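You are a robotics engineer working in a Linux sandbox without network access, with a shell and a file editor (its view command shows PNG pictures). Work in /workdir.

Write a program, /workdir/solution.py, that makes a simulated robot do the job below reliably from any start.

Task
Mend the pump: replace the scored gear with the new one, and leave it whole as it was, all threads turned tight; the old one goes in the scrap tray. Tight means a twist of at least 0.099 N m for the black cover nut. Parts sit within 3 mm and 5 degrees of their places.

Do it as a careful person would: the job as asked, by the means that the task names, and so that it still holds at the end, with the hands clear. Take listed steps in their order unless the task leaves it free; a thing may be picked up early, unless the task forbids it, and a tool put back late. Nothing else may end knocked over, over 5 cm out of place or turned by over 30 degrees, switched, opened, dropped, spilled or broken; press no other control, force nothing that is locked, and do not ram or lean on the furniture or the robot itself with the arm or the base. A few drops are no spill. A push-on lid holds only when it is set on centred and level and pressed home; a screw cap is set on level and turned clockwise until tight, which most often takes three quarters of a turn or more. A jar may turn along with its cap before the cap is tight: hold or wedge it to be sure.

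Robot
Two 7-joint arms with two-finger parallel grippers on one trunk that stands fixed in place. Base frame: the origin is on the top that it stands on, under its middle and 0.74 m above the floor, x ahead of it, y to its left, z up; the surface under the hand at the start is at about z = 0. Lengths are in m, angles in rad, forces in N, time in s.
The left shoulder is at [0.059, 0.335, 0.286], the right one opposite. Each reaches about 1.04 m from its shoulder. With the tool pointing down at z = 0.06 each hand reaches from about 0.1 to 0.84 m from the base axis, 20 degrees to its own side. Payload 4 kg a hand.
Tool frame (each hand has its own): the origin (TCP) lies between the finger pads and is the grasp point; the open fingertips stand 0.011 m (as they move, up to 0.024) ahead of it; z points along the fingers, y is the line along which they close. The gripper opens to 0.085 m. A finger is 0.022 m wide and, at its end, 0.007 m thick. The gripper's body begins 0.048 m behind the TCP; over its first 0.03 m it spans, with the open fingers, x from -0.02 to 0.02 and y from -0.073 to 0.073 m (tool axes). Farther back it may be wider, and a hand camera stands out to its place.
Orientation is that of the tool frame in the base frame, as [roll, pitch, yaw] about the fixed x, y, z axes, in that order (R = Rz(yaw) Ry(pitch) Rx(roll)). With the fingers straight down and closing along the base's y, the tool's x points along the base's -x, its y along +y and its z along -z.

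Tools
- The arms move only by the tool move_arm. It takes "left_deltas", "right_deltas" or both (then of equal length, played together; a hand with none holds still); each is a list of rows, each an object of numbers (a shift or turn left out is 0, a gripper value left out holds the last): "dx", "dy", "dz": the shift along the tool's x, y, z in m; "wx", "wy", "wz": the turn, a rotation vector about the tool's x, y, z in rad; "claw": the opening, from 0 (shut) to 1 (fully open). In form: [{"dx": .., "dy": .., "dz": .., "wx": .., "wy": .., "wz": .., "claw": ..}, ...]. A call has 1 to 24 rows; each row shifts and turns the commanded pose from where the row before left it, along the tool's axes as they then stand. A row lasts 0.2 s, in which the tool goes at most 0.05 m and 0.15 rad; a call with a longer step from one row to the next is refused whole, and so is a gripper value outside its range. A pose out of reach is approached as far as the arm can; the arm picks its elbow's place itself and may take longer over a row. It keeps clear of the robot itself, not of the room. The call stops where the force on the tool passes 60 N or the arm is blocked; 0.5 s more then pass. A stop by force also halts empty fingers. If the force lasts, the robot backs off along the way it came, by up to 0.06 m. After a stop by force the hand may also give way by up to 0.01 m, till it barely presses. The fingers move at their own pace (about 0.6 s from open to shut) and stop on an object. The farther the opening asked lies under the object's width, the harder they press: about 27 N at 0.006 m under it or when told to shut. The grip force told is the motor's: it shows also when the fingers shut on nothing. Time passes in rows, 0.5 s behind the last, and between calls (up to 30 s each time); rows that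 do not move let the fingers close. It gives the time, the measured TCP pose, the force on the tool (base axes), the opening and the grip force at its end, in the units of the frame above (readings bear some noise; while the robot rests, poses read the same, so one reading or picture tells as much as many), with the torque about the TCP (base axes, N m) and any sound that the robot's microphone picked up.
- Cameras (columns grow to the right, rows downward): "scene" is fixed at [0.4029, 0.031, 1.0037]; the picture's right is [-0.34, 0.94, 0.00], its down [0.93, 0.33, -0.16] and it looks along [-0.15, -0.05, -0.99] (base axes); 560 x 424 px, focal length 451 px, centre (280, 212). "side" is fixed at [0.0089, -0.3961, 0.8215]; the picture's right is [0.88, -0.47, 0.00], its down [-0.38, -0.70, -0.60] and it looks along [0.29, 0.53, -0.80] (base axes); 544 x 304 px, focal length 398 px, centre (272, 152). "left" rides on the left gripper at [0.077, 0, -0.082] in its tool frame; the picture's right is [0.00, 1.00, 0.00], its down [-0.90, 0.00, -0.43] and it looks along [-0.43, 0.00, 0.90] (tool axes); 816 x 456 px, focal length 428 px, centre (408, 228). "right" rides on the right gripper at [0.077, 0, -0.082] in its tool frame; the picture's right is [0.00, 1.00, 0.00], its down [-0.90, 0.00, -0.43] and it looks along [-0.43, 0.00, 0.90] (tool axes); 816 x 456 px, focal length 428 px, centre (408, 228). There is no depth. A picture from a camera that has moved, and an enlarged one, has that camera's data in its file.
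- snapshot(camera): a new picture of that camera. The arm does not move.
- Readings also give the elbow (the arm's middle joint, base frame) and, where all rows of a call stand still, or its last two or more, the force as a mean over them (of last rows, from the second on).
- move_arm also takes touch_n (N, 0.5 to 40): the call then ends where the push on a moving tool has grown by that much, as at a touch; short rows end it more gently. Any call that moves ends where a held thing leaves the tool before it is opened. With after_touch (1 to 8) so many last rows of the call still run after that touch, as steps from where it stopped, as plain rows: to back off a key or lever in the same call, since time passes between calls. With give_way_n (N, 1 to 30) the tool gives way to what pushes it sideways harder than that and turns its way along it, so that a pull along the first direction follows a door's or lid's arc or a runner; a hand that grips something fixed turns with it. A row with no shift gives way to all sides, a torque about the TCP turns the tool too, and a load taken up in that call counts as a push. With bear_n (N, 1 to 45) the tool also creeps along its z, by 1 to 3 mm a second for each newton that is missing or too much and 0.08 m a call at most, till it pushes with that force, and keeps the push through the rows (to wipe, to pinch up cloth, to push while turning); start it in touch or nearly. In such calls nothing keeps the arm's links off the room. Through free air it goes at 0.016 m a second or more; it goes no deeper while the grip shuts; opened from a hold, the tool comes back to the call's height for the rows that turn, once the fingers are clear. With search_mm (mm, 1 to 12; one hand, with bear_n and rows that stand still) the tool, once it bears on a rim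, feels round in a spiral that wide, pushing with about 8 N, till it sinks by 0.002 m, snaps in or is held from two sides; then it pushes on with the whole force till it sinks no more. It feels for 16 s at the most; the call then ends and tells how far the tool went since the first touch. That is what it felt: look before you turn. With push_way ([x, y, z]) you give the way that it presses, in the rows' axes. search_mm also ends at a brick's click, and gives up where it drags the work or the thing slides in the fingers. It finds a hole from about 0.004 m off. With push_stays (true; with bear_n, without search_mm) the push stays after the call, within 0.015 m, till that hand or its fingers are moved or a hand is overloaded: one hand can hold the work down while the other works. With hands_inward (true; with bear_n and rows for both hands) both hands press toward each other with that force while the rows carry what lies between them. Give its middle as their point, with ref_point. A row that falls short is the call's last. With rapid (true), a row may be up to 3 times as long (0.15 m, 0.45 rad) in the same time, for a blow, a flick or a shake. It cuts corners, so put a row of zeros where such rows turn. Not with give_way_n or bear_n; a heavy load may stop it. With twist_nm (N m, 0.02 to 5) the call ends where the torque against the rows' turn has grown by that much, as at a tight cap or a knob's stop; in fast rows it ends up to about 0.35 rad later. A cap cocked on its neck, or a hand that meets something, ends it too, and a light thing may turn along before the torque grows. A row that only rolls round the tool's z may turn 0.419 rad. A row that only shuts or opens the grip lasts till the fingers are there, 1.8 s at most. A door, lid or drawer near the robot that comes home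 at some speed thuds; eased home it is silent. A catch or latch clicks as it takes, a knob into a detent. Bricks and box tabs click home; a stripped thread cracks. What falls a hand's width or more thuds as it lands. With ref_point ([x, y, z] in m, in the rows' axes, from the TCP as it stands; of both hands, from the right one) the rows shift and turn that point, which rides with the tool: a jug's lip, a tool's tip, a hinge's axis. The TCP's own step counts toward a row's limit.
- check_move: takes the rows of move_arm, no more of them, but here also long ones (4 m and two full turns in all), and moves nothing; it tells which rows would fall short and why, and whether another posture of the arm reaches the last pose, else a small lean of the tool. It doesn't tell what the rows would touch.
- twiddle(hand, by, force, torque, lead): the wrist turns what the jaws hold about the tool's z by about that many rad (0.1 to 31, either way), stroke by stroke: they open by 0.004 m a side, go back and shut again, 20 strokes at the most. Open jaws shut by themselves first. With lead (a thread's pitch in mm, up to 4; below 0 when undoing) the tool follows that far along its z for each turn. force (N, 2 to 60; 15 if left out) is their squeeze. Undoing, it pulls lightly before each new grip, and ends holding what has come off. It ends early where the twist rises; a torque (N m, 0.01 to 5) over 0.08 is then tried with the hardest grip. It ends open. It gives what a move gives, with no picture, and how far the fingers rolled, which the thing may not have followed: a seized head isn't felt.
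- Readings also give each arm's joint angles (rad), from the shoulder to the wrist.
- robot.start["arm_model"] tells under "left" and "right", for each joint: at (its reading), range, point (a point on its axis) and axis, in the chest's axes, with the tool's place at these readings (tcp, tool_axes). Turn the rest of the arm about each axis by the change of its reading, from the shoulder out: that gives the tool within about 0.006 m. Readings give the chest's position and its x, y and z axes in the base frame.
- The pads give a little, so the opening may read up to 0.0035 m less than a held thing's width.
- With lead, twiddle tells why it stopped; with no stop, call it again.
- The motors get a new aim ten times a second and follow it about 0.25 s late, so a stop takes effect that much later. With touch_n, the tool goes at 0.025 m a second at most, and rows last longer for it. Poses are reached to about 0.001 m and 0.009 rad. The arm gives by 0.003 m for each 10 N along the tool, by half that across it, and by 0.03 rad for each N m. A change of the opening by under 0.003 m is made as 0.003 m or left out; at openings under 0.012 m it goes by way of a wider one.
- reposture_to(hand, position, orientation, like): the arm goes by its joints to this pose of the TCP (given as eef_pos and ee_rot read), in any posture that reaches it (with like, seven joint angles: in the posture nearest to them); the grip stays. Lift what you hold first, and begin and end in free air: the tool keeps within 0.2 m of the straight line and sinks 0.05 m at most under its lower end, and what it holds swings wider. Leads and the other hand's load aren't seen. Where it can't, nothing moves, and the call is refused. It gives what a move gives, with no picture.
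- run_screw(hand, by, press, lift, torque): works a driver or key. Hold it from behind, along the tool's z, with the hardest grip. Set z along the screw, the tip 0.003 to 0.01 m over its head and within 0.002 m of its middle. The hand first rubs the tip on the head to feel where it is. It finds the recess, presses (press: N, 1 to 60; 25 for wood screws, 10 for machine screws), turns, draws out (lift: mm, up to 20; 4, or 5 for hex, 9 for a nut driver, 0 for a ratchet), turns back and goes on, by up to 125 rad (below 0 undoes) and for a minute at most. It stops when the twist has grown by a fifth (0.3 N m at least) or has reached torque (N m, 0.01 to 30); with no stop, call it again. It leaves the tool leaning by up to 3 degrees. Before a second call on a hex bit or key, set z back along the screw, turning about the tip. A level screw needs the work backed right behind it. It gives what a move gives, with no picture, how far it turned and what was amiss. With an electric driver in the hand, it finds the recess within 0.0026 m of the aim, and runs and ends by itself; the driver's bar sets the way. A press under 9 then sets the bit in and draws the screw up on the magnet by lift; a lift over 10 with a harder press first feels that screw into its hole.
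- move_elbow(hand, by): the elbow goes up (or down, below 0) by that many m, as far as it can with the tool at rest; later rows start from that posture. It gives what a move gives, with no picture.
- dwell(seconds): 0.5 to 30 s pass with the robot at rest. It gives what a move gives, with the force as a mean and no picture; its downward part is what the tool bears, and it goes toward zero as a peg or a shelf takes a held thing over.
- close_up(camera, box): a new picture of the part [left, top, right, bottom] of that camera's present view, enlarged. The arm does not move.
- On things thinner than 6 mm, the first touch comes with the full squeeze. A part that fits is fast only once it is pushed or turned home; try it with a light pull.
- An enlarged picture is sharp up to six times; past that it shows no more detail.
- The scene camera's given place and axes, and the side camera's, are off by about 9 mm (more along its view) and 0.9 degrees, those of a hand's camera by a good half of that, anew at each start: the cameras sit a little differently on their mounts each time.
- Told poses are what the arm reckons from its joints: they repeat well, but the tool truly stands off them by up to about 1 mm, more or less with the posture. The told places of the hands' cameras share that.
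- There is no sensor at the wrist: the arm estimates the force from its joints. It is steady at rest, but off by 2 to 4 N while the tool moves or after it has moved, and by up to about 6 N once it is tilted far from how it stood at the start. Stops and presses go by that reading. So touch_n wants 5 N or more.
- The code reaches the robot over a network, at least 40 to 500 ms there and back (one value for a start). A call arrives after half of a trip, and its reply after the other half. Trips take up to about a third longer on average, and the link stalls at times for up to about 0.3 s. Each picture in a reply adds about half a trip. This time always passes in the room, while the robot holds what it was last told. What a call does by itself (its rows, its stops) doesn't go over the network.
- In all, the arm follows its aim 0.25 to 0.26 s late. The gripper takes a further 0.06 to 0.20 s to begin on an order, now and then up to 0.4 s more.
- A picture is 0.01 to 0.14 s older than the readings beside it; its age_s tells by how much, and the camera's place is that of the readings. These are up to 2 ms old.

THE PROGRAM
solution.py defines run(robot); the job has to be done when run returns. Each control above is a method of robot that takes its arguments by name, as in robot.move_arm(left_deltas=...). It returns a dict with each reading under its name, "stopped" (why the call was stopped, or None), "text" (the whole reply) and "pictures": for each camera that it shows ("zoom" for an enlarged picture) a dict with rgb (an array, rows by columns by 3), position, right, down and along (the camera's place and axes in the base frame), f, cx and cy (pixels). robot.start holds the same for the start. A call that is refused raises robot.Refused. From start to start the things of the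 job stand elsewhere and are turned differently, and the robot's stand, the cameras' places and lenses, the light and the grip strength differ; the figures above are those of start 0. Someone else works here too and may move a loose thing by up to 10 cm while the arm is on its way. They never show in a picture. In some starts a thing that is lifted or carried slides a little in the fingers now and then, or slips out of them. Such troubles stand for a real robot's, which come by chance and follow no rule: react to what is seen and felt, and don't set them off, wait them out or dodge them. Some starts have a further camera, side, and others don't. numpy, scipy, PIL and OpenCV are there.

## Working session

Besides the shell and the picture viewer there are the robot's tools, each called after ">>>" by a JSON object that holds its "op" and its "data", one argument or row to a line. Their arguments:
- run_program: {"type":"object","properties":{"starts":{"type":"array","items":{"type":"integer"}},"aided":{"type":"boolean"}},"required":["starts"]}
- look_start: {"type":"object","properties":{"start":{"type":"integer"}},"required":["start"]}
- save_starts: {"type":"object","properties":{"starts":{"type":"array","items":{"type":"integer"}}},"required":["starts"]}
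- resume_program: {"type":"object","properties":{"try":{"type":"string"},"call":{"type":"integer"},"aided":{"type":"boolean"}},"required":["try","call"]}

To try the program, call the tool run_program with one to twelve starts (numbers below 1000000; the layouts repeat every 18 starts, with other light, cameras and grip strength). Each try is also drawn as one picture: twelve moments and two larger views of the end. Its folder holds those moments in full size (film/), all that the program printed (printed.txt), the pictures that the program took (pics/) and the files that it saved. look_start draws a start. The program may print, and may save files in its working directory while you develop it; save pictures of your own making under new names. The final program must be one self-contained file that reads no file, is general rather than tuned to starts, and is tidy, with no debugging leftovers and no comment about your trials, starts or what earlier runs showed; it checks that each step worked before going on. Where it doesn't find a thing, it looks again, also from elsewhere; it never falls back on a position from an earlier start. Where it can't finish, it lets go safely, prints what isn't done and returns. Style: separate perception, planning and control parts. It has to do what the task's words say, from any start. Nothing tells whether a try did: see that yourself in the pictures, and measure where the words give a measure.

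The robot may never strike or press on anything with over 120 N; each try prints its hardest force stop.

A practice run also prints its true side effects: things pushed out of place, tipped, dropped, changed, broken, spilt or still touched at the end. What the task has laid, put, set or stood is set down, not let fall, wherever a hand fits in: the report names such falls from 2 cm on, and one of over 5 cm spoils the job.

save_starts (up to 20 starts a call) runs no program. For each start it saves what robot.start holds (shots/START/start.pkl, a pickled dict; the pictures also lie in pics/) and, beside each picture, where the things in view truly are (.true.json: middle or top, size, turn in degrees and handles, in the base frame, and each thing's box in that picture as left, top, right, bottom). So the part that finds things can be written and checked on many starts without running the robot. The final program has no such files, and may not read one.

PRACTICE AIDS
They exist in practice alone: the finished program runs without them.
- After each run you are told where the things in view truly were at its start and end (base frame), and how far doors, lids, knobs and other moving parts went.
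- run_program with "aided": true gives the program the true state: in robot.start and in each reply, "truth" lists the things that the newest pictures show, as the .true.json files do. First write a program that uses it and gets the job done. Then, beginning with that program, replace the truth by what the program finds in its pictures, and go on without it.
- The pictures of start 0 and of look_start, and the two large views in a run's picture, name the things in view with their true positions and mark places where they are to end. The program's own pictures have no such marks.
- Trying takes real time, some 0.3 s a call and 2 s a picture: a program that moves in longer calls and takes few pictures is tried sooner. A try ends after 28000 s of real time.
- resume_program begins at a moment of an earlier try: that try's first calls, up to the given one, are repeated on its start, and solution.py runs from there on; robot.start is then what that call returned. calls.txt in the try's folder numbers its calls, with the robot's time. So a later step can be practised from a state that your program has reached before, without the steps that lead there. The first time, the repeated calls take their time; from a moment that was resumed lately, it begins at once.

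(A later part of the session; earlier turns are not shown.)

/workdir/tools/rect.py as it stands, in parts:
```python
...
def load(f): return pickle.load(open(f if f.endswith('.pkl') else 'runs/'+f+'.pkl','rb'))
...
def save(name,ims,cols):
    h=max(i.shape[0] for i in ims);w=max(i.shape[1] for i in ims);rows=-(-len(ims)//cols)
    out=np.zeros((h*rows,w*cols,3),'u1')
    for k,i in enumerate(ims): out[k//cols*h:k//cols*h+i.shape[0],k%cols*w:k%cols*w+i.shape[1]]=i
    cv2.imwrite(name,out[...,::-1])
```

```bash
cd /workdir; cat solution.py | tail -90; cat tools/shapes1.py | sed -n '/def mount_from/,$p'; cat tools/pads0.py | head -30; cat tools/t8.py; cat tools/rect.py; ls runs; ls runs/013_start0
```

```text
def truth(A,*names):
    rep=A.r.snapshot(camera='scene')
    T=rep['truth']
    for t in T:
        if any(n in t['name'] for n in names) and 'centre' in t: log('   truth',t['name'],t['centre'],t.get('yaw'),t.get('tilt'),t.get('foot_top_z'),t.get('size'))
def ring(L,name,P,z,yaws,half,back=0.035):
    y0=None
    for i,yaw in enumerate(yaws):
        R=down(yaw)
        if y0 is not None and abs(yaw-y0)>2.5: L.go(L.cp,down((yaw+y0)/2))
        L.go(np.array([P[0],P[1],z])+R[:,0]*back,R);y0=yaw
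        L.look(f'{name}{i}',P,half)
class Kin:
    def __init__(s,start,hand):
        m=start['arm_model'][hand];c=np.array(start['chest position'])
        s.q0=np.array(m['at']);s.pt=np.array(m['point'])+c;s.ax=np.array(m['axis']);s.ax/=np.linalg.norm(s.ax,axis=1)[:,None]
        s.tcp=np.array(m['tcp'])+c;s.R0=np.array(m['tool_axes']).T;s.lim=np.array(m['range'])
    def fk(s,q):
        R=np.eye(3);t=np.zeros(3);P=[];A=[]
        for p,a,d in zip(s.pt,s.ax,q-s.q0):
            P.append(R@p+t);A.append(R@a);r=Rot.from_rotvec(a*d).as_matrix()
            t=t+R@(p-r@p);R=R@r
        return R@s.tcp+t,R@s.R0,np.array(P),np.array(A)
def up(A,by=0.3):
    try: A.upd(A.r.move_elbow(hand=A.h,by=by))
    except A.r.Refused as e: log('refused',e)
    A.st('elbow');log('  elbow',A.rep[A.h+'_elbow'])
def turn_to(A,p,yaw0,yaw1,**k):
    n=max(1,math.ceil(abs(yaw1-yaw0)/1.5));p0=A.cp.copy();rows=[]
    for i in range(1,n+1): A.go(p0+(np.array(p)-p0)*i/n,down(yaw0+(yaw1-yaw0)*i/n),**k)
def descend(A,p,R,z0,stages=3,**k):
    """come down to p from z0, correcting by the measured error"""
    off=np.zeros(3);rot=np.zeros(3)
    for z in np.linspace(z0,p[2],stages+1):
        t=np.array([p[0],p[1],z]);A.go(t+off,Rot.from_rotvec(rot).as_matrix()@R,step=0.02,tag='desc',**k)
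        off+=t-A.p;rot+=Rot.from_matrix(R@A.R.T).as_rotvec()
        log('    miss mm',np.round((A.p-t)*1e3,1),np.round(Rot.from_matrix(R@A.R.T).as_rotvec()*1e3))
def box(A,name,b):
    A.save(A.r.close_up(camera=A.h,box=b)['pictures']['zoom'],name)
def sync(A,g=0.5):
    A.cp=A.cp+g*(A.p-A.cp);A.cR=A.cR@Rot.from_rotvec(0.3*Rot.from_matrix(A.cR.T@A.R).as_rotvec()).as_matrix()
STATE={}
def tr(A,tag):
    T=A.r.snapshot(camera=A.h)['truth']
    if not any(t['name']=='new gear' for t in T): T=T+A.r.snapshot(camera='scene')['truth']
    for t in T:
        if 'centre' in t and t['name'] in('new gear','scrap tray','gear board','oil pump board'): STATE[t['name']]=t
    g=STATE['new gear']
    log('TR',tag,A.rep['time'],'rel mm',np.round((np.array(g['centre'])-A.p)*1e3),g['centre'],'yaw',g['yaw'],'tilt',g['tilt'],'w',A.w,A.rep[A.h+'_finger_force'],'|',[STATE[k]['centre'][:2] for k in ('scrap tray','gear board') if k in STATE],[l for l in A.rep['text'].split('\n') if l.startswith(('sound','stopped'))])
    return g
def calib(A,C,sg):
    n=A.h[0]
    A.go([0.33,0.0+0.02*sg,0.36],down(0,0.445));up(A);A.look(n+'survey')
    A.go([0.30,C[1],0.25],down(0.5*sg),claw=0.04);up(A)
    A.look(n+'f40');box(A,n+'f40z',[204,228,612,456])
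    A.grip(0.085)
    ring(A,n+'whole',C+[0,0,0.08],0.16,[0.5*sg,2.0*sg,3.5*sg],135,0.02)
    box(A,n+'f85a',[60,256,418,456]);box(A,n+'f85b',[398,256,756,456])
    A.go(C+[0,0.051,0.125],down(2*math.pi/3*sg),claw=0.02);A.look(n+'nut',C+[0,0.051,0.09],80)
    A.go(C+[0,0.051,0.2])
def run(robot):
    L=Arm(robot,'left');Rr=Arm(robot,'right');h=math.pi/2
    T=robot.snapshot(camera='scene')['truth']
    C=np.array([t for t in T if t['name']=='gear pump body'][0]['centre']);C[2]=0
    for t in T:
        if 'centre' in t: STATE[t['name']]=t
    Rr.go([Rr.p[0],Rr.p[1],0.42]);Rr.go([0.42,-0.40,0.45]);L.upd(Rr.rep)
    L.go([L.p[0],L.p[1],0.38])
    calib(L,C,1)
    L.go([0.42,0.40,0.45],down(h));up(L);Rr.upd(L.rep)
    calib(Rr,C,-1)
    A=Rr;A.go(C+[0,0.1,0.22],down(-h),claw=0.03);up(A)
    spots=[C+[0.05,0.19,0.014],C+[0.14,0,0],C+[0.06,0.17,0.014],C+[0.14,0.03,0]]
    for k,S in enumerate(spots):
        g=tr(A,'before')
        for j in range(3):
            if g['tilt']>5: log('TIPPED');A.look('tipped');return
            G=np.array(g['centre']);A.go([G[0],G[1],0.19],claw=0.03);A.go(G+[0,0,0.075]);sync(A)
            g=tr(A,'over')
            if np.linalg.norm(np.array(g['centre'])-G)<0.002: break
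            log('MOVED')
        if k<2: A.look(f'gear{k}',G,100)
        A.go(G+[0,0,0.029],step=0.01,touch_n=8);tr(A,'down');A.grip(0);tr(A,'gripped')
        A.go([G[0],G[1],0.19],step=0.02);tr(A,'lifted')
        if k<2: A.look(f'gearheld{k}',A.p-[0,0,0.03],100)
        A.go([S[0],S[1],0.19],step=0.03);g=tr(A,'carried')
        if A.w<0.005: log('LOST');A.look('lost');A.grip(0.03);continue
        A.go(S+[0,0,0.07],step=0.02);tr(A,'low')
        A.go(S+[0,0,0.045],step=0.002,touch_n=5);tr(A,'set');A.grip(0.03);A.go([S[0],S[1],0.19])
    tr(A,'end')
def mount_from(pics,F):
    sh=pad(F);vs=[(View(d),d['w']) for d in pics];T0=inverse(NOM);shifts=grid([.010,.010,.015],[.001,.001,.0025])
    v,w=vs[0];sc=sum(agreement(sh,v,T0@padplace(w,s),shifts,.0006) for s in (1,-1));T1=shifted(T0,shifts[sc.argmax()])
    x,sup=adjust([(sh,v,lambda x,w=w,s=s,k=k:T1@change(x)@padplace(w+x[6+k],s)) for k,(v,w) in enumerate(vs) for s in (1,-1)],[.004]*3+[.008]*3+[.0001]*len(vs),np.array([1.5,1,.5,.3,.2])*MM)
    return inverse(T1@change(x)),sup
F=dict(half=11,length=37.5,round=4,skin=1.6,thick=7,z20=24.3,z40=22.6,z85=11,g20=0,g40=0,g85=0,s20=0,s40=0,s85=0)
def pad(d):
    # shape x = tool x, shape y = tool z from the tip, shape z = toward the middle
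    s=Shape(40,0.8);s.maskable=False;r=d['round'];h=d['half']
    out=hull(ring(h-r,-r,r,32),ring(r-h,-r,r,32),np.array([[h,-d['length']],[-h,-d['length']]]))
    s.block(out,-d['thick'],-d['skin'],('foot','sides'));s.block(out,-d['skin'],0,('foot','top'))
    q=s.samples[0];s.samples=[q[(q[:,1]>.01-d['length'])|((abs(q[:,0])>h-.01)&(q[:,5]>.5))]]
    return s
def padlocal(w,side):
    k=min((20,40,85),key=lambda a:abs(a-w/MM))
    def loc(d): return upright((0,0,0),0 if side>0 else math.pi)@pose((0,w/2+d[f'g{k}']*MM,d[f'z{k}']*MM),(math.pi/2+d[f's{k}']*.01,0,0))
    return loc
NOM=np.eye(4);NOM[:3,:3]=np.array([[0,1,0],[-math.cos(.4445),0,-math.sin(.4445)],[-math.sin(.4445),0,math.cos(.4445)]]).T;NOM[:3,3]=(.077,0,-.082)
exec(open('tools/dev.py').read())
ims=[]
for s in (0,1,2,8,9,4,5,6,7,10,11,15):
    v,H=oldview(f'013_start{s}/lsurvey');items=[];print('start',s)
    for name,sh,floor,spans in (('pump',pump_shape(True),0,[.006,.006,0,0,0,4*DEG]),('gear',gear_shape(),.014,[.003,.003,0,0,0,6*DEG]),('tray',tray_shape(),0,[.01,.01,0,0,0,5*DEG])):
        t=time.time();c=scan(sh,v,floor,3);t1=time.time()
        r=[locate(sh,v,T,spans,[0,0,.002,.01,.01,0]) for T in c]
        print('  ',name,' | '.join(fmt(T)[:-9]+' s%.2f'%u for T,u in r),'%.1fs %.1fs'%(t1-t,time.time()-t1));items.append((sh,r[0][0]))
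    if s in (1,5,7,10): ims.append(overlay(v,items))
save('view/a.png',ims,2)
import pickle,numpy as np,cv2
def load(f): return pickle.load(open(f if f.endswith('.pkl') else 'runs/'+f+'.pkl','rb'))
def rect(d,c,z,half,res,T=None,grid=0.01,gain=1.0,cam=None):
    """top view, x to the right, y up, round c; T: part pose"""
    n=int(2*half/res);u=(np.arange(n)+.5)*res-half
    X,Y=np.meshgrid(u+c[0],-u+c[1]);P=np.stack([X,Y,np.full_like(X,z)],-1)
    if T is not None: P=P@T[:3,:3].T+T[:3,3]
    if cam is None: A=np.array([d['right'],d['down'],d['along']]);o=d['position']
    else: A=cam[:3,:3].T;o=cam[:3,3]
    Q=(P-o)@A.T
    im=cv2.remap(d['rgb'],(d['cx']-.5+d['f']*Q[...,0]/Q[...,2]).astype('f4'),(d['cy']-.5+d['f']*Q[...,1]/Q[...,2]).astype('f4'),cv2.INTER_CUBIC)
    im=np.clip(255*(im/255.*gain)**0.8,0,255).astype('u1').copy()
    if grid:
        k=int(half/grid)
        for i in range(-k,k+1):
            for j in range(-k,k+1):
                p=(int(round((half+i*grid)/res-.5)),int(round((half+j*grid)/res-.5)))
                cv2.drawMarker(im,p,(255,0,0) if i==0 or j==0 else (255,255,0),cv2.MARKER_CROSS,5,1)
    return im
def save(name,ims,cols):
    h=max(i.shape[0] for i in ims);w=max(i.shape[1] for i in ims);rows=-(-len(ims)//cols)
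    out=np.zeros((h*rows,w*cols,3),'u1')
    for k,i in enumerate(ims): out[k//cols*h:k//cols*h+i.shape[0],k%cols*w:k%cols*w+i.shape[1]]=i
    cv2.imwrite(name,out[...,::-1])
002_start0
003_start0
004_start0
004_start3
004_start5
005_start3
006_start3
007_start3
008_start3
009_start3
010_start3
011_start3
012_start3
013_start0
013_start1
013_start10
013_start11
013_start15
013_start2
013_start4
013_start5
013_start6
013_start7
013_start8
013_start9
calls.txt
film
film.png
gear0.pkl
gear0.png
gear0z.pkl
gear0z.png
gear1.pkl
gear1.png
gear1z.pkl
gear1z.png
gearheld0.pkl
gearheld0.png
gearheld0z.pkl
gearheld0z.png
gearheld1.pkl
gearheld1.png
gearheld1z.pkl
gearheld1z.png
lf40.pkl
lf40.png
lf40z.pkl
lf40z.png
lf85a.pkl
lf85a.png
lf85b.pkl
lf85b.png
lnut.pkl
lnut.png
lnutz.pkl
lnutz.png
log.txt
lsurvey.pkl
lsurvey.png
lwhole0.pkl
lwhole0.png
lwhole0z.pkl
lwhole0z.png
lwhole1.pkl
lwhole1.png
lwhole1z.pkl
lwhole1z.png
lwhole2.pkl
lwhole2.png
lwhole2z.pkl
lwhole2z.png
pics
printed.txt
rf40.pkl
rf40.png
rf40z.pkl
rf40z.png
rf85a.pkl
rf85a.png
rf85b.pkl
rf85b.png
rnut.pkl
rnut.png
rnutz.pkl
rnutz.png
rsurvey.pkl
rsurvey.png
rwhole0.pkl
rwhole0.png
rwhole0z.pkl
rwhole0z.png
rwhole1.pkl
rwhole1.png
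rwhole1z.pkl
rwhole1z.png
rwhole2.pkl
rwhole2.png
rwhole2z.pkl
rwhole2z.png
solution.py
```

View /workdir/start0/pics/000_scene.png

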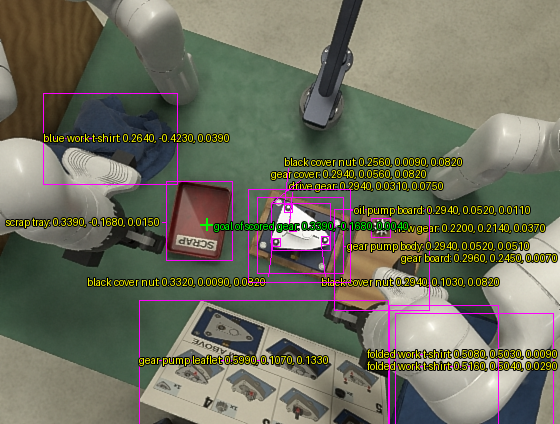

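```bash
cd /workdir; python -c "
exec(open('tools/dev.py').read())
ims=[load(f'013_start{s}/lsurvey')['rgb'] for s in (0,1,5,7)]
save('view/a.png',ims,2)
s=pickle.load(open('shots/4/start.pkl','rb'))
print({k:(type(v).__name__) for k,v in s.items()})
print(s['arm_model']['right'])
print({k:(v.shape if hasattr(v,'shape') else v) for k,v in s['pictures']['left'].items()})
for i in range(18):
    s=pickle.load(open(f'shots/{i}/start.pkl','rb'));print(i,np.round(s['left_eef_pos'],2),np.round(s['left_joint angles'],1),np.round(s['right_eef_pos'],2),np.round(s['right_joint angles'],1),np.round(s['right_elbow'],2),np.round(s['right_ee_rot'],2))
"; head -c 1500 runs/013_start0/calls.txt
```

```text
{'stopped': 'NoneType', 'text': 'str', 'time': 'float', 'left_eef_pos': 'list', 'left_ee_rot': 'list', 'left_wrist_force': 'list', 'left_wrist_torque': 'list', 'left_width': 'float', 'left_finger_force': 'float', 'left_joint angles': 'list', 'left_elbow': 'list', 'right_eef_pos': 'list', 'right_ee_rot': 'list', 'right_wrist_force': 'list', 'right_wrist_torque': 'list', 'right_width': 'float', 'right_finger_force': 'float', 'right_joint angles': 'list', 'right_elbow': 'list', 'chest position': 'list', 'chest axes': 'list', 'pictures': 'dict', 'arm_model': 'dict'}
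{'at': [2.03593, -0.62012, 1.39679, 1.66138, 0.60999, 1.59645, 2.48291], 'range': [[-3.05433, 3.05433], [-2.19911, 2.19911], [-3.05433, 3.05433], [0.03491, 2.53073], [-3.05433, 3.05433], [-2.04204, 2.04204], [-3.05433, 3.05433]], 'point': [[0.06, -0.33, -0.1283], [0.0648, -0.3276, 0.0], [0.1253, -0.434, 0.1712], [0.1769, -0.5392, 0.3461], [0.3383, -0.4075, 0.3553], [0.4219, -0.3425, 0.3581], [0.422, -0.3424, 0.1906]], 'axis': [[0.0, 0.0, 1.0], [-0.8938, -0.4485, 0.0], [-0.2606, 0.5194, -0.8138], [-0.5142, 0.6388, 0.5724], [-0.7902, -0.6123, -0.0265], [-0.6125, 0.7905, -0.0004], [-0.001, -0.0002, 1.0]], 'slides': [False, False, False, False, False, False, False], 'tcp': [0.4221, -0.3423, 0.0486], 'tool_axes': [[-1.0, -0.0005, -0.001], [-0.0005, 1.0, 0.0002], [0.001, 0.0002, -1.0]]}
{'position': (3,), 'right': (3,), 'down': (3,), 'along': (3,), 'f': 428.5, 'cx': 408.0, 'cy': 228.0, 'age_s': 0.041, 'rgb': (456, 816, 3)}
0 [0.42 0.19 0.31] [-0.2  0.3 -0.7  1.6  0.2  1.3  2.6] [ 0.41 -0.2   0.34] [-0.5  0.3 -1.1  1.5  0.3  1.5  2.5] [ 0.17 -0.4   0.69] [3.14 0.   3.14]
1 [0.44 0.15 0.31] [-0.   0.3 -0.7  1.5  0.2  1.4  2.5] [ 0.36 -0.1   0.39] [ 0.3  0.2 -0.4  1.4  0.1  1.6  2.4] [ 0.13 -0.31  0.7 ] [-3.14  0.   -3.14]
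2 [0.43 0.16 0.35] [-0.3  0.4 -1.   1.4  0.3  1.5  2.4] [ 0.5  -0.22  0.28] [-0.3  0.5 -0.9  1.5  0.4  1.3  2.6] [ 0.24 -0.4   0.66] [3.14 0.   3.14]
3 [0.45 0.08 0.37] [ 0.4  0.4 -0.3  1.2  0.1  1.6  2.5] [ 0.44 -0.32  0.37] [-0.9  0.5 -1.5  1.4  0.5  1.6  2.6] [ 0.17 -0.48  0.66] [-3.14  0.    3.14]
4 [0.37 0.08 0.39] [ 0.6  0.2 -0.1  1.4  0.   1.6  2.5] [ 0.42 -0.34  0.33] [ 2.  -0.6  1.4  1.7  0.6  1.6  2.5] [ 0.18 -0.54  0.63] [-3.14  0.    3.14]
5 [ 0.37 -0.07  0.37] [ 0.8  0.5 -0.1  1.   0.1  1.7  2.2] [ 0.41 -0.48  0.31] [ 0.4  0.2  1.   1.7 -0.2  1.3 -2.5] [ 0.16 -0.3   0.69] [ 3.14  0.   -3.14]
6 [0.36 0.1  0.38] [ 0.4  0.2 -0.3  1.4  0.1  1.5  2.4] [ 0.41 -0.35  0.33] [ 2.  -0.6  1.4  1.7  0.6  1.6  2.5] [ 0.17 -0.54  0.63] [-3.14  0.   -3.14]
7 [ 0.54 -0.08  0.29] [ 0.7  0.9  0.1  0.6 -0.1  1.7  2.5] [ 0.41 -0.53  0.31] [-0.1  0.3  0.6  1.6 -0.1  1.3 -2.5] [ 0.17 -0.34  0.69] [-3.14  0.   -3.14]
8 [0.43 0.17 0.35] [-0.3  0.4 -1.   1.5  0.3  1.5  2.4] [ 0.42 -0.19  0.35] [-0.2  0.2 -0.7  1.5  0.2  1.5  2.6] [ 0.15 -0.36  0.7 ] [-3.14  0.    3.14]
9 [0.42 0.2  0.35] [-0.2  0.2 -0.7  1.5  0.1  1.4  2.6] [ 0.42 -0.19  0.37] [-0.3  0.3 -1.   1.4  0.2  1.5  2.5] [ 0.17 -0.37  0.69] [ 3.14  0.   -3.14]
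10 [0.54 0.08 0.3 ] [ 0.2  0.6 -0.5  1.1  0.3  1.5  2.5] [ 0.42 -0.35  0.39] [ 2.  -0.6  1.4  1.5  0.5  1.7  2.6] [ 0.16 -0.52  0.65] [ 3.14  0.   -3.14]
11 [ 0.46 -0.01  0.39] [ 0.7  0.5 -0.1  0.8  0.   1.7  2.4] [ 0.4  -0.48  0.35] [ 0.1  0.2  0.6  1.6 -0.1  1.4 -2.6] [ 0.13 -0.33  0.7 ] [3.14 0.   3.14]
12 [0.47 0.27 0.34] [-0.5  0.4 -0.9  1.4  0.3  1.5  2.7] [ 0.49 -0.23  0.32] [-0.4  0.5 -1.1  1.4  0.5  1.5  2.5] [ 0.24 -0.42  0.65] [ 3.14  0.   -3.14]
13 [0.37 0.08 0.37] [ 0.5  0.2 -0.2  1.4  0.   1.5  2.4] [ 0.47 -0.27  0.32] [-0.6  0.6 -1.4  1.5  0.6  1.5  2.4] [ 0.24 -0.47  0.64] [3.14 0.   3.14]
14 [0.43 0.16 0.28] [-0.2  0.4 -0.9  1.6  0.3  1.3  2.4] [ 0.43 -0.16  0.31] [-0.1  0.3 -0.7  1.6  0.2  1.3  2.5] [ 0.19 -0.35  0.69] [ 3.14  0.   -3.14]
15 [ 0.54 -0.    0.28] [ 0.5  0.7 -0.2  0.9  0.2  1.5  2.5] [ 0.35 -0.52  0.37] [-0.3  0.1  0.3  1.6 -0.   1.5 -2.5] [ 0.09 -0.34  0.71] [ 3.14  0.   -3.14]
16 [ 0.54 -0.08  0.29] [ 0.7  0.8 -0.   0.6  0.   1.7  2.4] [ 0.43 -0.52  0.34] [ 0.1  0.3  0.7  1.5 -0.2  1.4 -2.5] [ 0.18 -0.33  0.69] [3.14 0.   3.14]
17 [0.4  0.22 0.38] [-0.7  0.4 -1.4  1.5  0.4  1.6  2.4] [ 0.49 -0.24  0.29] [-0.5  0.6 -1.1  1.5  0.5  1.4  2.5] [ 0.25 -0.44  0.65] [3.14 0.   3.14]
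1 0.2 s snapshot
2 1.3 s move_arm
3 3.9 s move_arm
4 5.0 s move_arm
5 6.8 s move_arm
6 8.7 s move_elbow
7 8.9 s snapshot
8 11.0 s move_arm
9 12.0 s move_elbow
10 12.2 s snapshot
11 12.7 s close_up
12 14.4 s move_arm
13 15.8 s move_arm
14 15.9 s snapshot
15 16.4 s close_up
16 19.6 s move_arm
17 19.8 s snapshot
18 20.2 s close_up
19 23.4 s move_arm
20 23.6 s snapshot
21 24.1 s close_up
22 24.6 s close_up
23 25.1 s close_up
24 28.3 s move_arm
25 28.5 s snapshot
26 28.9 s close_up
27 30.3 s move_arm
28 33.2 s move_arm
29 34.2 s move_elbow
30 37.1 s move_arm
31 39.4 s move_elbow
32 39.6 s snapshot
33 42.5 s move_arm
34 43.5 s move_elbow
35 43.6 s snapshot
36 44.1 s close_up
37 45.7 s move_arm
38 47.0 s move_arm
39 47.2 s snapshot
40 47.7 s close_up
41 50.9 s move_arm
42 51.0 s snapshot
43 51.5 s close_up
44 54.9 s move_arm
45 55.1 s snapshot
46 55.6 s close_up
47 56.1 s close_up
48 56.6 s close_up
49 59.9 s move_arm
50 60.1 s snapshot
51 60.6 s close_up
52 62.2 s move_arm
53 63.6 s move_arm
54 64.6 s move_elbow
55 64.8 s snapshot
56 66.2 s move_arm
57 67.2 s move_arm
58 67.4 s snapshot
59 67.7 s snapshot
60 68.2 s close_up
61 71.0 s move_arm
62 71.2 s snapshot
63 73.3 s move_arm
64 73.5 s snapshot
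65 75.7 s move_arm
66 75.8 s snapshot
67 76.1 s snapshot
68 76.6 s close_up
69 78.8 s move_arm
70 78.9 s snapshot
71 80.9 s move_arm
72 81.1 s snapshot
73 84.2 s move_arm
74 84.4 s snapshot
75 85.6 s move_arm
76 87.1 s move_arm
77 87.3 s snapshot
78 88.2 s move_arm
79 89.3 s move_arm
80 
```

View /workdir/view/a.png

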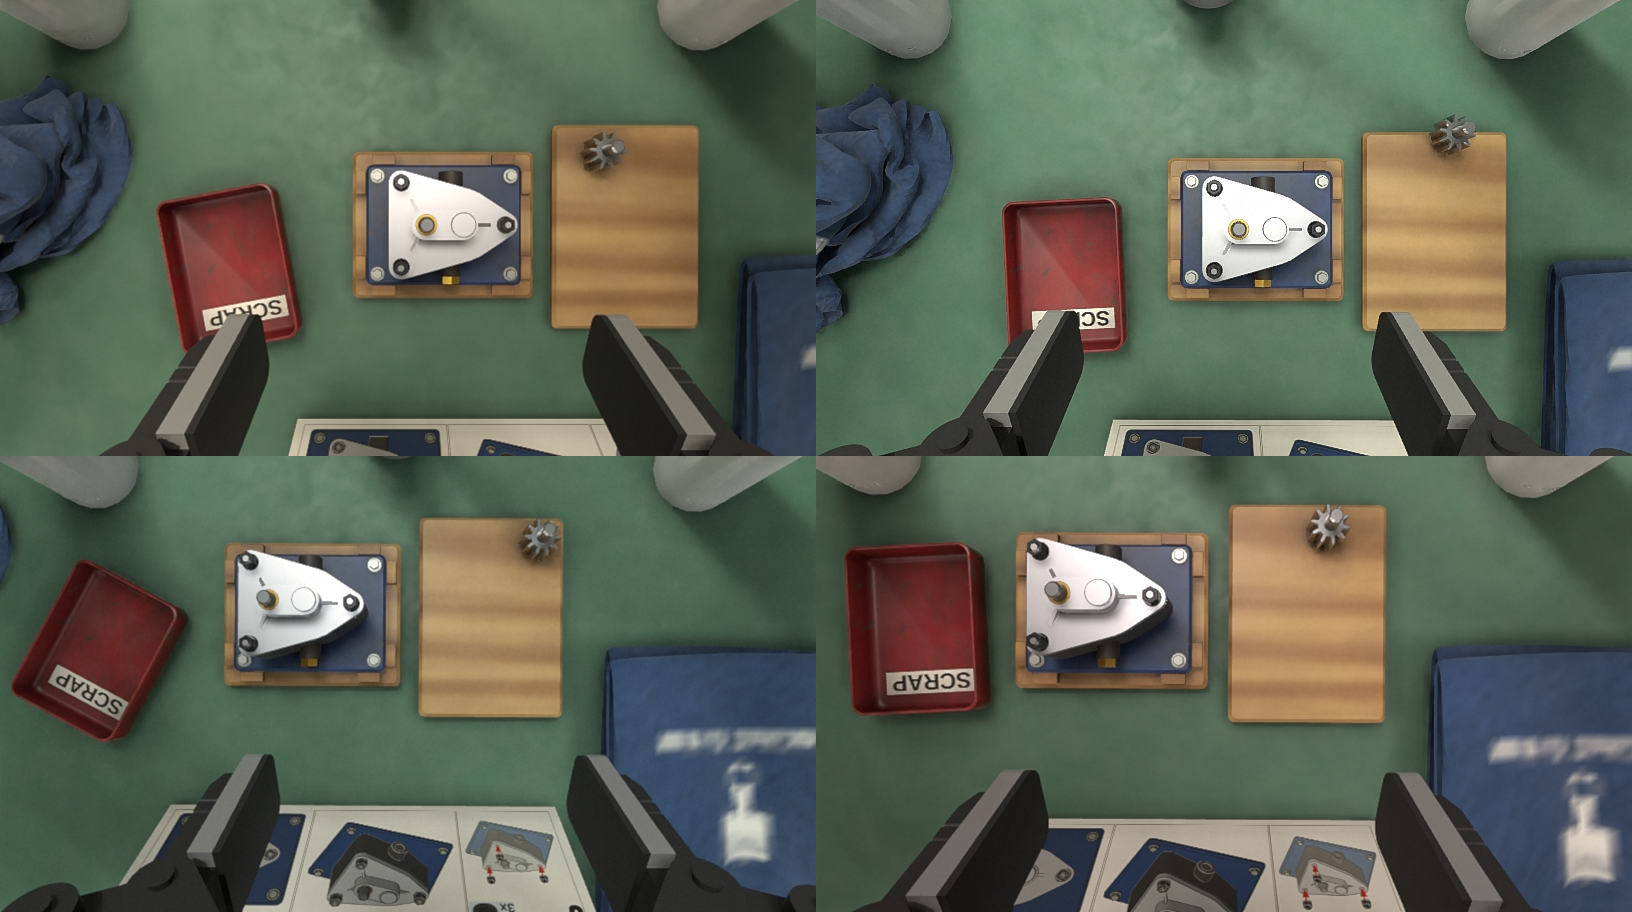

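```bash
cd /workdir; ls runs/013_start0/pics | head -8; ls runs/013_start0/pics | wc -l; du -sh runs/013_start0/pics; df -h /workdir | tail -1; head -8 runs/013_start0/log.txt | cut -c1-230; grep -h STOP runs/*/log.txt | sed 's/[0-9.]\+/N/g' | sort | uniq -c | cut -c1-250; cat runs/012_start3/printed.txt | tail -20 | cut -c1-400; tail -30 runs/012_start3/log.txt | cut -c1-260; ls runs/00[5-9]_start3/*.pkl | sed 's/.*runs.//' | tr '\n' ' '
```

```text
000_left.json
000_left.png
000_right.json
000_right.png
000_scene.json
000_scene.png
000_side.json
000_side.png
144
27M	runs/013_start0/pics
/dev/vda        252G  2.8G   79G   4% /
r go t 1.3 p [ 0.4142 -0.2004  0.4203] err mm [0.1 0.  0.3] mrad [-1 -3  0] w 0.0853 ff 0.0 F [-0.6 -0.8 -1. ] Tz -0.03 q [-0.43  0.3  -1.11  1.31  0.27  1.69  2.52]
r go t 3.9 p [ 0.4195 -0.3994  0.4493] err mm [-0.5  0.6 -0.7] mrad [1 0 0] w 0.0853 ff 0.1 F [-0.9  0.4  0.3] Tz 0.02 q [-1.    0.29 -1.16  1.23  0.27  1.78  3.06]
l go t 5.0 p [0.4184 0.1918 0.3805] err mm [0.1 0.9 0.5] mrad [ 1 -2  0] w 0.0853 ff 0.0 F [-2.3 -1.7  1.1] Tz -0.03 q [-0.17  0.22 -0.69  1.42  0.14  1.54  2.63]
l go t 6.8 p [0.3297 0.0199 0.36  ] err mm [-0.3 -0.1  0. ] mrad [-1 -3  0] w 0.0853 ff 0.1 F [-1.  -2.4  2.2] Tz 0.02 q [ 0.28  0.58 -0.74  1.13  0.02  1.82  2.17]
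l elbow t 8.7 p [0.3294 0.0198 0.3602] err mm [-0.6 -0.2  0.2] mrad [-3 -2  0] w 0.0853 ff 0.0 F [ 0.9 -3.3  2.8] Tz -0.1 q [ 0.52  0.5  -0.24  1.14 -0.19  1.84  2.37]
  elbow [0.235, 0.2359, 0.657]
l go t 11.0 p [0.2995 0.0519 0.2506] err mm [-0.5 -0.1  0.6] mrad [-6  2  2] w 0.0403 ff 0.0 F [-0.4 -0.8 -0.5] Tz 0.11 q [ 0.76  0.21 -0.11  1.82  0.03  1.12  1.76]
l elbow t 12.0 p [0.2997 0.0518 0.2505] err mm [-0.3 -0.2  0.5] mrad [-6  2  2] w 0.0403 ff 0.0 F [-0.5 -0.8 -0.4] Tz 0.11 q [ 0.76  0.21 -0.11  1.81  0.03  1.12  1.76]
     24 STOP stopped in row N (left hand): the force on the tool changed by as much as was asked; the commanded pose now lies on the row's line, as far along as the tool got
      1 STOP stopped in row N (left hand): the torque grew by the amount asked; the commanded pose is now the measured one
      1 STOP stopped in row N (right hand): the arm was blocked (forearm on something outside); the commanded pose is now the measured one
     30 STOP stopped in row N (right hand): the force on the tool changed by as much as was asked; the commanded pose now lies on the row's line, as far along as the tool got
      truth [-37.0, -90.0, -90.0]
l inc t 807.8 p [0.2932 0.0329 0.103 ] err mm [-0.2  0.7 -0.5] mrad [  3  -3 -13] w 0.0141 ff 45.1 F [-0.2  0.8  1.9] Tz 0.04 q [ 1.4   0.53  0.7   2.05 -0.5   0.74 -0.  ]
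      truth [-42.0, -90.0, -90.0]
l inc t 809.2 p [0.2932 0.0329 0.103 ] err mm [-0.2  0.7 -0.5] mrad [  4  -4 -13] w 0.0141 ff 44.6 F [0.  0.6 2.3] Tz -0.09 q [ 1.39  0.52  0.67  2.05 -0.48  0.73  0.06]
      truth [-47.0, -90.0, -90.0]
l inc t 810.6 p [0.2933 0.0329 0.103 ] err mm [-0.1  0.7 -0.5] mrad [  3  -4 -14] w 0.0144 ff 44.6 F [0.3 1.3 1.1] Tz 0.24 q [ 1.37  0.52  0.64  2.05 -0.46  0.72  0.13]
      truth [-47.0, -90.0, -90.0]
l inc t 812.1 p [0.2933 0.0329 0.103 ] err mm [-0.1  0.7 -0.5] mrad [  5  -6 -13] w 0.0147 ff 44.4 F [-0.5  3.7  2. ] Tz 0.13 q [ 1.35  0.51  0.61  2.04 -0.44  0.72  0.19]
      truth [-47.0, -90.0, -90.0]
l inc t 813.5 p [0.2934 0.0329 0.1029] err mm [ 0.   0.7 -0.6] mrad [  7  -6 -11] w 0.0147 ff 44.7 F [1.5 3.8 0.3] Tz 0.0 q [ 1.33  0.51  0.59  2.04 -0.42  0.71  0.26]
      truth [-48.0, -90.0, -90.0]
l grip t 815.0 p [0.293  0.0326 0.1027] err mm [-0.4  0.4 -0.8] mrad [ 4 -4 -5] w 0.0195 ff 0.1 F [0.9 0.6 0.5] Tz -0.05 q [ 1.33  0.5   0.58  2.05 -0.42  0.71  0.27]
l roll -0.35 t 815.9 p [0.2934 0.0326 0.1033] err mm [ 0.   0.4 -0.2] mrad [ 1  0 -8] w 0.0195 ff 0.0 F [0.7 0.7 0.8] Tz -0.21 q [ 1.5   0.57  0.85  2.05 -0.62  0.78  0.12]
l grip t 817.1 p [0.2934 0.0329 0.1029] err mm [ 0.   0.7 -0.6] mrad [  1   0 -11] w 0.0136 ff 44.5 F [ 1.8 -0.2  0.7] Tz 0.01 q [ 1.5   0.57  0.85  2.05 -0.61  0.78  0.12]
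l roll -1.00 t 818.4 p [0.2929 0.0322 0.1035] err mm [-0.5  0.   0. ] mrad [ -4   0 -10] w 0.0128 ff 45.3 F [0.4 2.7 1.5] Tz -0.16 q [ 1.78  0.97  1.5   2.07 -1.06  1.25 -0.42]
l inc t 818.4 p [0.2929 0.0322 0.1035] err mm [-0.5  0.   0. ] mrad [ -4   0 -10] w 0.0128 ff 45.3 F [0.4 2.7 1.5] Tz -0.16 q [ 1.78  0.97  1.5   2.07 -1.06  1.25 -0.42]
      truth [4.0, -90.0, -90.0]
l grip t 819.9 p [0.2929 0.0322 0.1035] err mm [-0.5  0.   0. ] mrad [-3  0 -8] w 0.02 ff 0.0 F [-0.2  2.   1.5] Tz -0.14 q [ 1.78  0.97  1.5   2.06 -1.06  1.24 -0.42]
TWIDDLE {'by': 2.0, 'lead': 1.25, 'torque': 0.05} the twist at the wrist rose to the torque asked for ['fingers rolled: 0.541', 'strokes: 2', 'stopped: the twist at the wrist rose to the torque asked for']
l inc t 832.1 p [0.2938 0.0327 0.1036] err mm [0. 0. 0.] mrad [0 0 0] w 0.0208 ff 0.0 F [0.  0.4 0.7] Tz -0.29 q [ 1.77  0.92  1.45  2.06 -1.03  1.19 -0.42]
      truth [-28.0, -90.0, -90.0]
TWIDDLE {'by': 2.0, 'lead': 1.25, 'torque': 0.1} the twist at the wrist rose to the torque asked for ['fingers rolled: 0.035', 'strokes: 2', 'stopped: the twist at the wrist rose to the torque asked for']
l inc t 843.8 p [0.2938 0.0327 0.1035] err mm [0. 0. 0.] mrad [0 0 0] w 0.0227 ff 0.1 F [1.2 1.6 1. ] Tz -0.13 q [ 1.76  0.9   1.43  2.06 -1.01  1.16 -0.38]
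      truth [-31.0, -90.0, -90.0]
TWIDDLE {'by': 2.0, 'lead': 1.25, 'torque': 0.2} the twist at the wrist rose to the torque asked for ['fingers rolled: 1.047', 'strokes: 2', 'stopped: the twist at the wrist rose to the torque asked for']
l inc t 859.4 p [0.294  0.0327 0.1033] err mm [0. 0. 0.] mrad [0 0 0] w 0.0232 ff 0.1 F [0.5 0.2 1.4] Tz -0.2 q [ 1.7   0.74  1.2   2.06 -0.86  0.96  0.17]
      truth [-42.0, -90.0, -90.0]
TWIDDLE {'by': 2.0, 'lead': 1.25, 'torque': 0.5} None ['fingers rolled: 2.007', 'strokes: 3']
l inc t 876.8 p [0.2943 0.0327 0.1032] err mm [0. 0. 0.] mrad [0 0 0] w 0.0203 ff 0.2 F [ 0.3  0.7 -0.4] Tz -0.31 q [ 0.84  0.46 -0.09  2.03  0.08  0.65  1.19]
      truth [-52.0, -90.0, -90.0]
005_start3/held0.pkl 005_start3/held0z.pkl 005_start3/held1.pkl 005_start3/held1z.pkl 005_start3/held2.pkl 005_start3/held2z.pkl 005_start3/nonuts0.pkl 005_start3/nonuts0z.pkl 005_start3/nonuts1.pkl 005_start3/nonuts1z.pkl 005_start3/parked0.pkl 005_start3/parked0z.pkl 005_start3/parked1.pkl 005_start3/parked1z.pkl 005_start3/parked2.pkl 005_start3/parked2z.pkl 005_start3/whole0.pkl 005_start3/whole0z.pkl 005_start3/whole1.pkl 005_start3/whole1z.pkl 005_start3/whole2.pkl 005_start3/whole2z.pkl 005_start3/whole3.pkl 005_start3/whole3z.pkl 005_start3/whole_t.pkl 005_start3/whole_tz.pkl 006_start3/cov_held.pkl 006_start3/cov_heldz.pkl 006_start3/cov_open.pkl 006_start3/cov_openz.pkl 006_start3/cov_shut.pkl 006_start3/cov_shutz.pkl 006_start3/covpark0.pkl 006_start3/covpark0z.pkl 006_start3/covpark1.pkl 006_start3/covpark1z.pkl 006_start3/empty0.pkl 006_start3/empty0z.pkl 006_start3/empty1.pkl 006_start3/empty1z.pkl 006_start3/empty2.pkl 006_start3/empty2z.pkl 006_start3/empty3.pkl 006_start3/empty3z.pkl 006_start3/empty4.pkl 006_start3/empty4z.pkl 006_start3/emptyc0.pkl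 006_start3/emptyc0z.pkl 006_start3/emptyc1.pkl 006_start3/emptyc1z.pkl 006_start3/new0.pkl 006_start3/new0z.pkl 006_start3/new1.pkl 006_start3/new1z.pkl 006_start3/old0.pkl 006_start3/old0z.pkl 006_start3/old1.pkl 006_start3/old1z.pkl 006_start3/old_held.pkl 006_start3/old_heldz.pkl 006_start3/old_shut.pkl 006_start3/old_shutz.pkl 006_start3/open0.pkl 006_start3/open0z.pkl 006_start3/open1.pkl 006_start3/open1z.pkl 006_start3/open2.pkl 006_start3/open2z.pkl 006_start3/open3.pkl 006_start3/open3z.pkl 006_start3/open4.pkl 006_start3/open4z.pkl 006_start3/openc0.pkl 006_start3/openc0z.pkl 006_start3/openc1.pkl 006_start3/openc1z.pkl 007_start3/jam.pkl 007_start3/jamz.pkl 007_start3/new_held.pkl 007_start3/new_heldz.pkl 007_start3/newin.pkl 007_start3/newinz.pkl 008_start3/cov_over.pkl 008_start3/cov_overz.pkl 008_start3/new_held.pkl 008_start3/new_heldz.pkl 008_start3/new_over.pkl 008_start3/new_overz.pkl 008_start3/newin.pkl 008_start3/newinz.pkl 009_start3/cov_over.pkl 009_start3/cov_overz.pkl 009_start3/newin.pkl 009_start3/newinz.pkl 009_start3/nutheld.pkl 009_start3/nutheldz.pkl 009_start3/nuton.pkl 009_start3/nutonz.pkl 009_start3/nutover.pkl 009_start3/nutoverz.pkl 009_start3/nutpark.pkl 009_start3/nutparkz.pkl 009_start3/nuttight.pkl 009_start3/nuttightz.pkl 
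```

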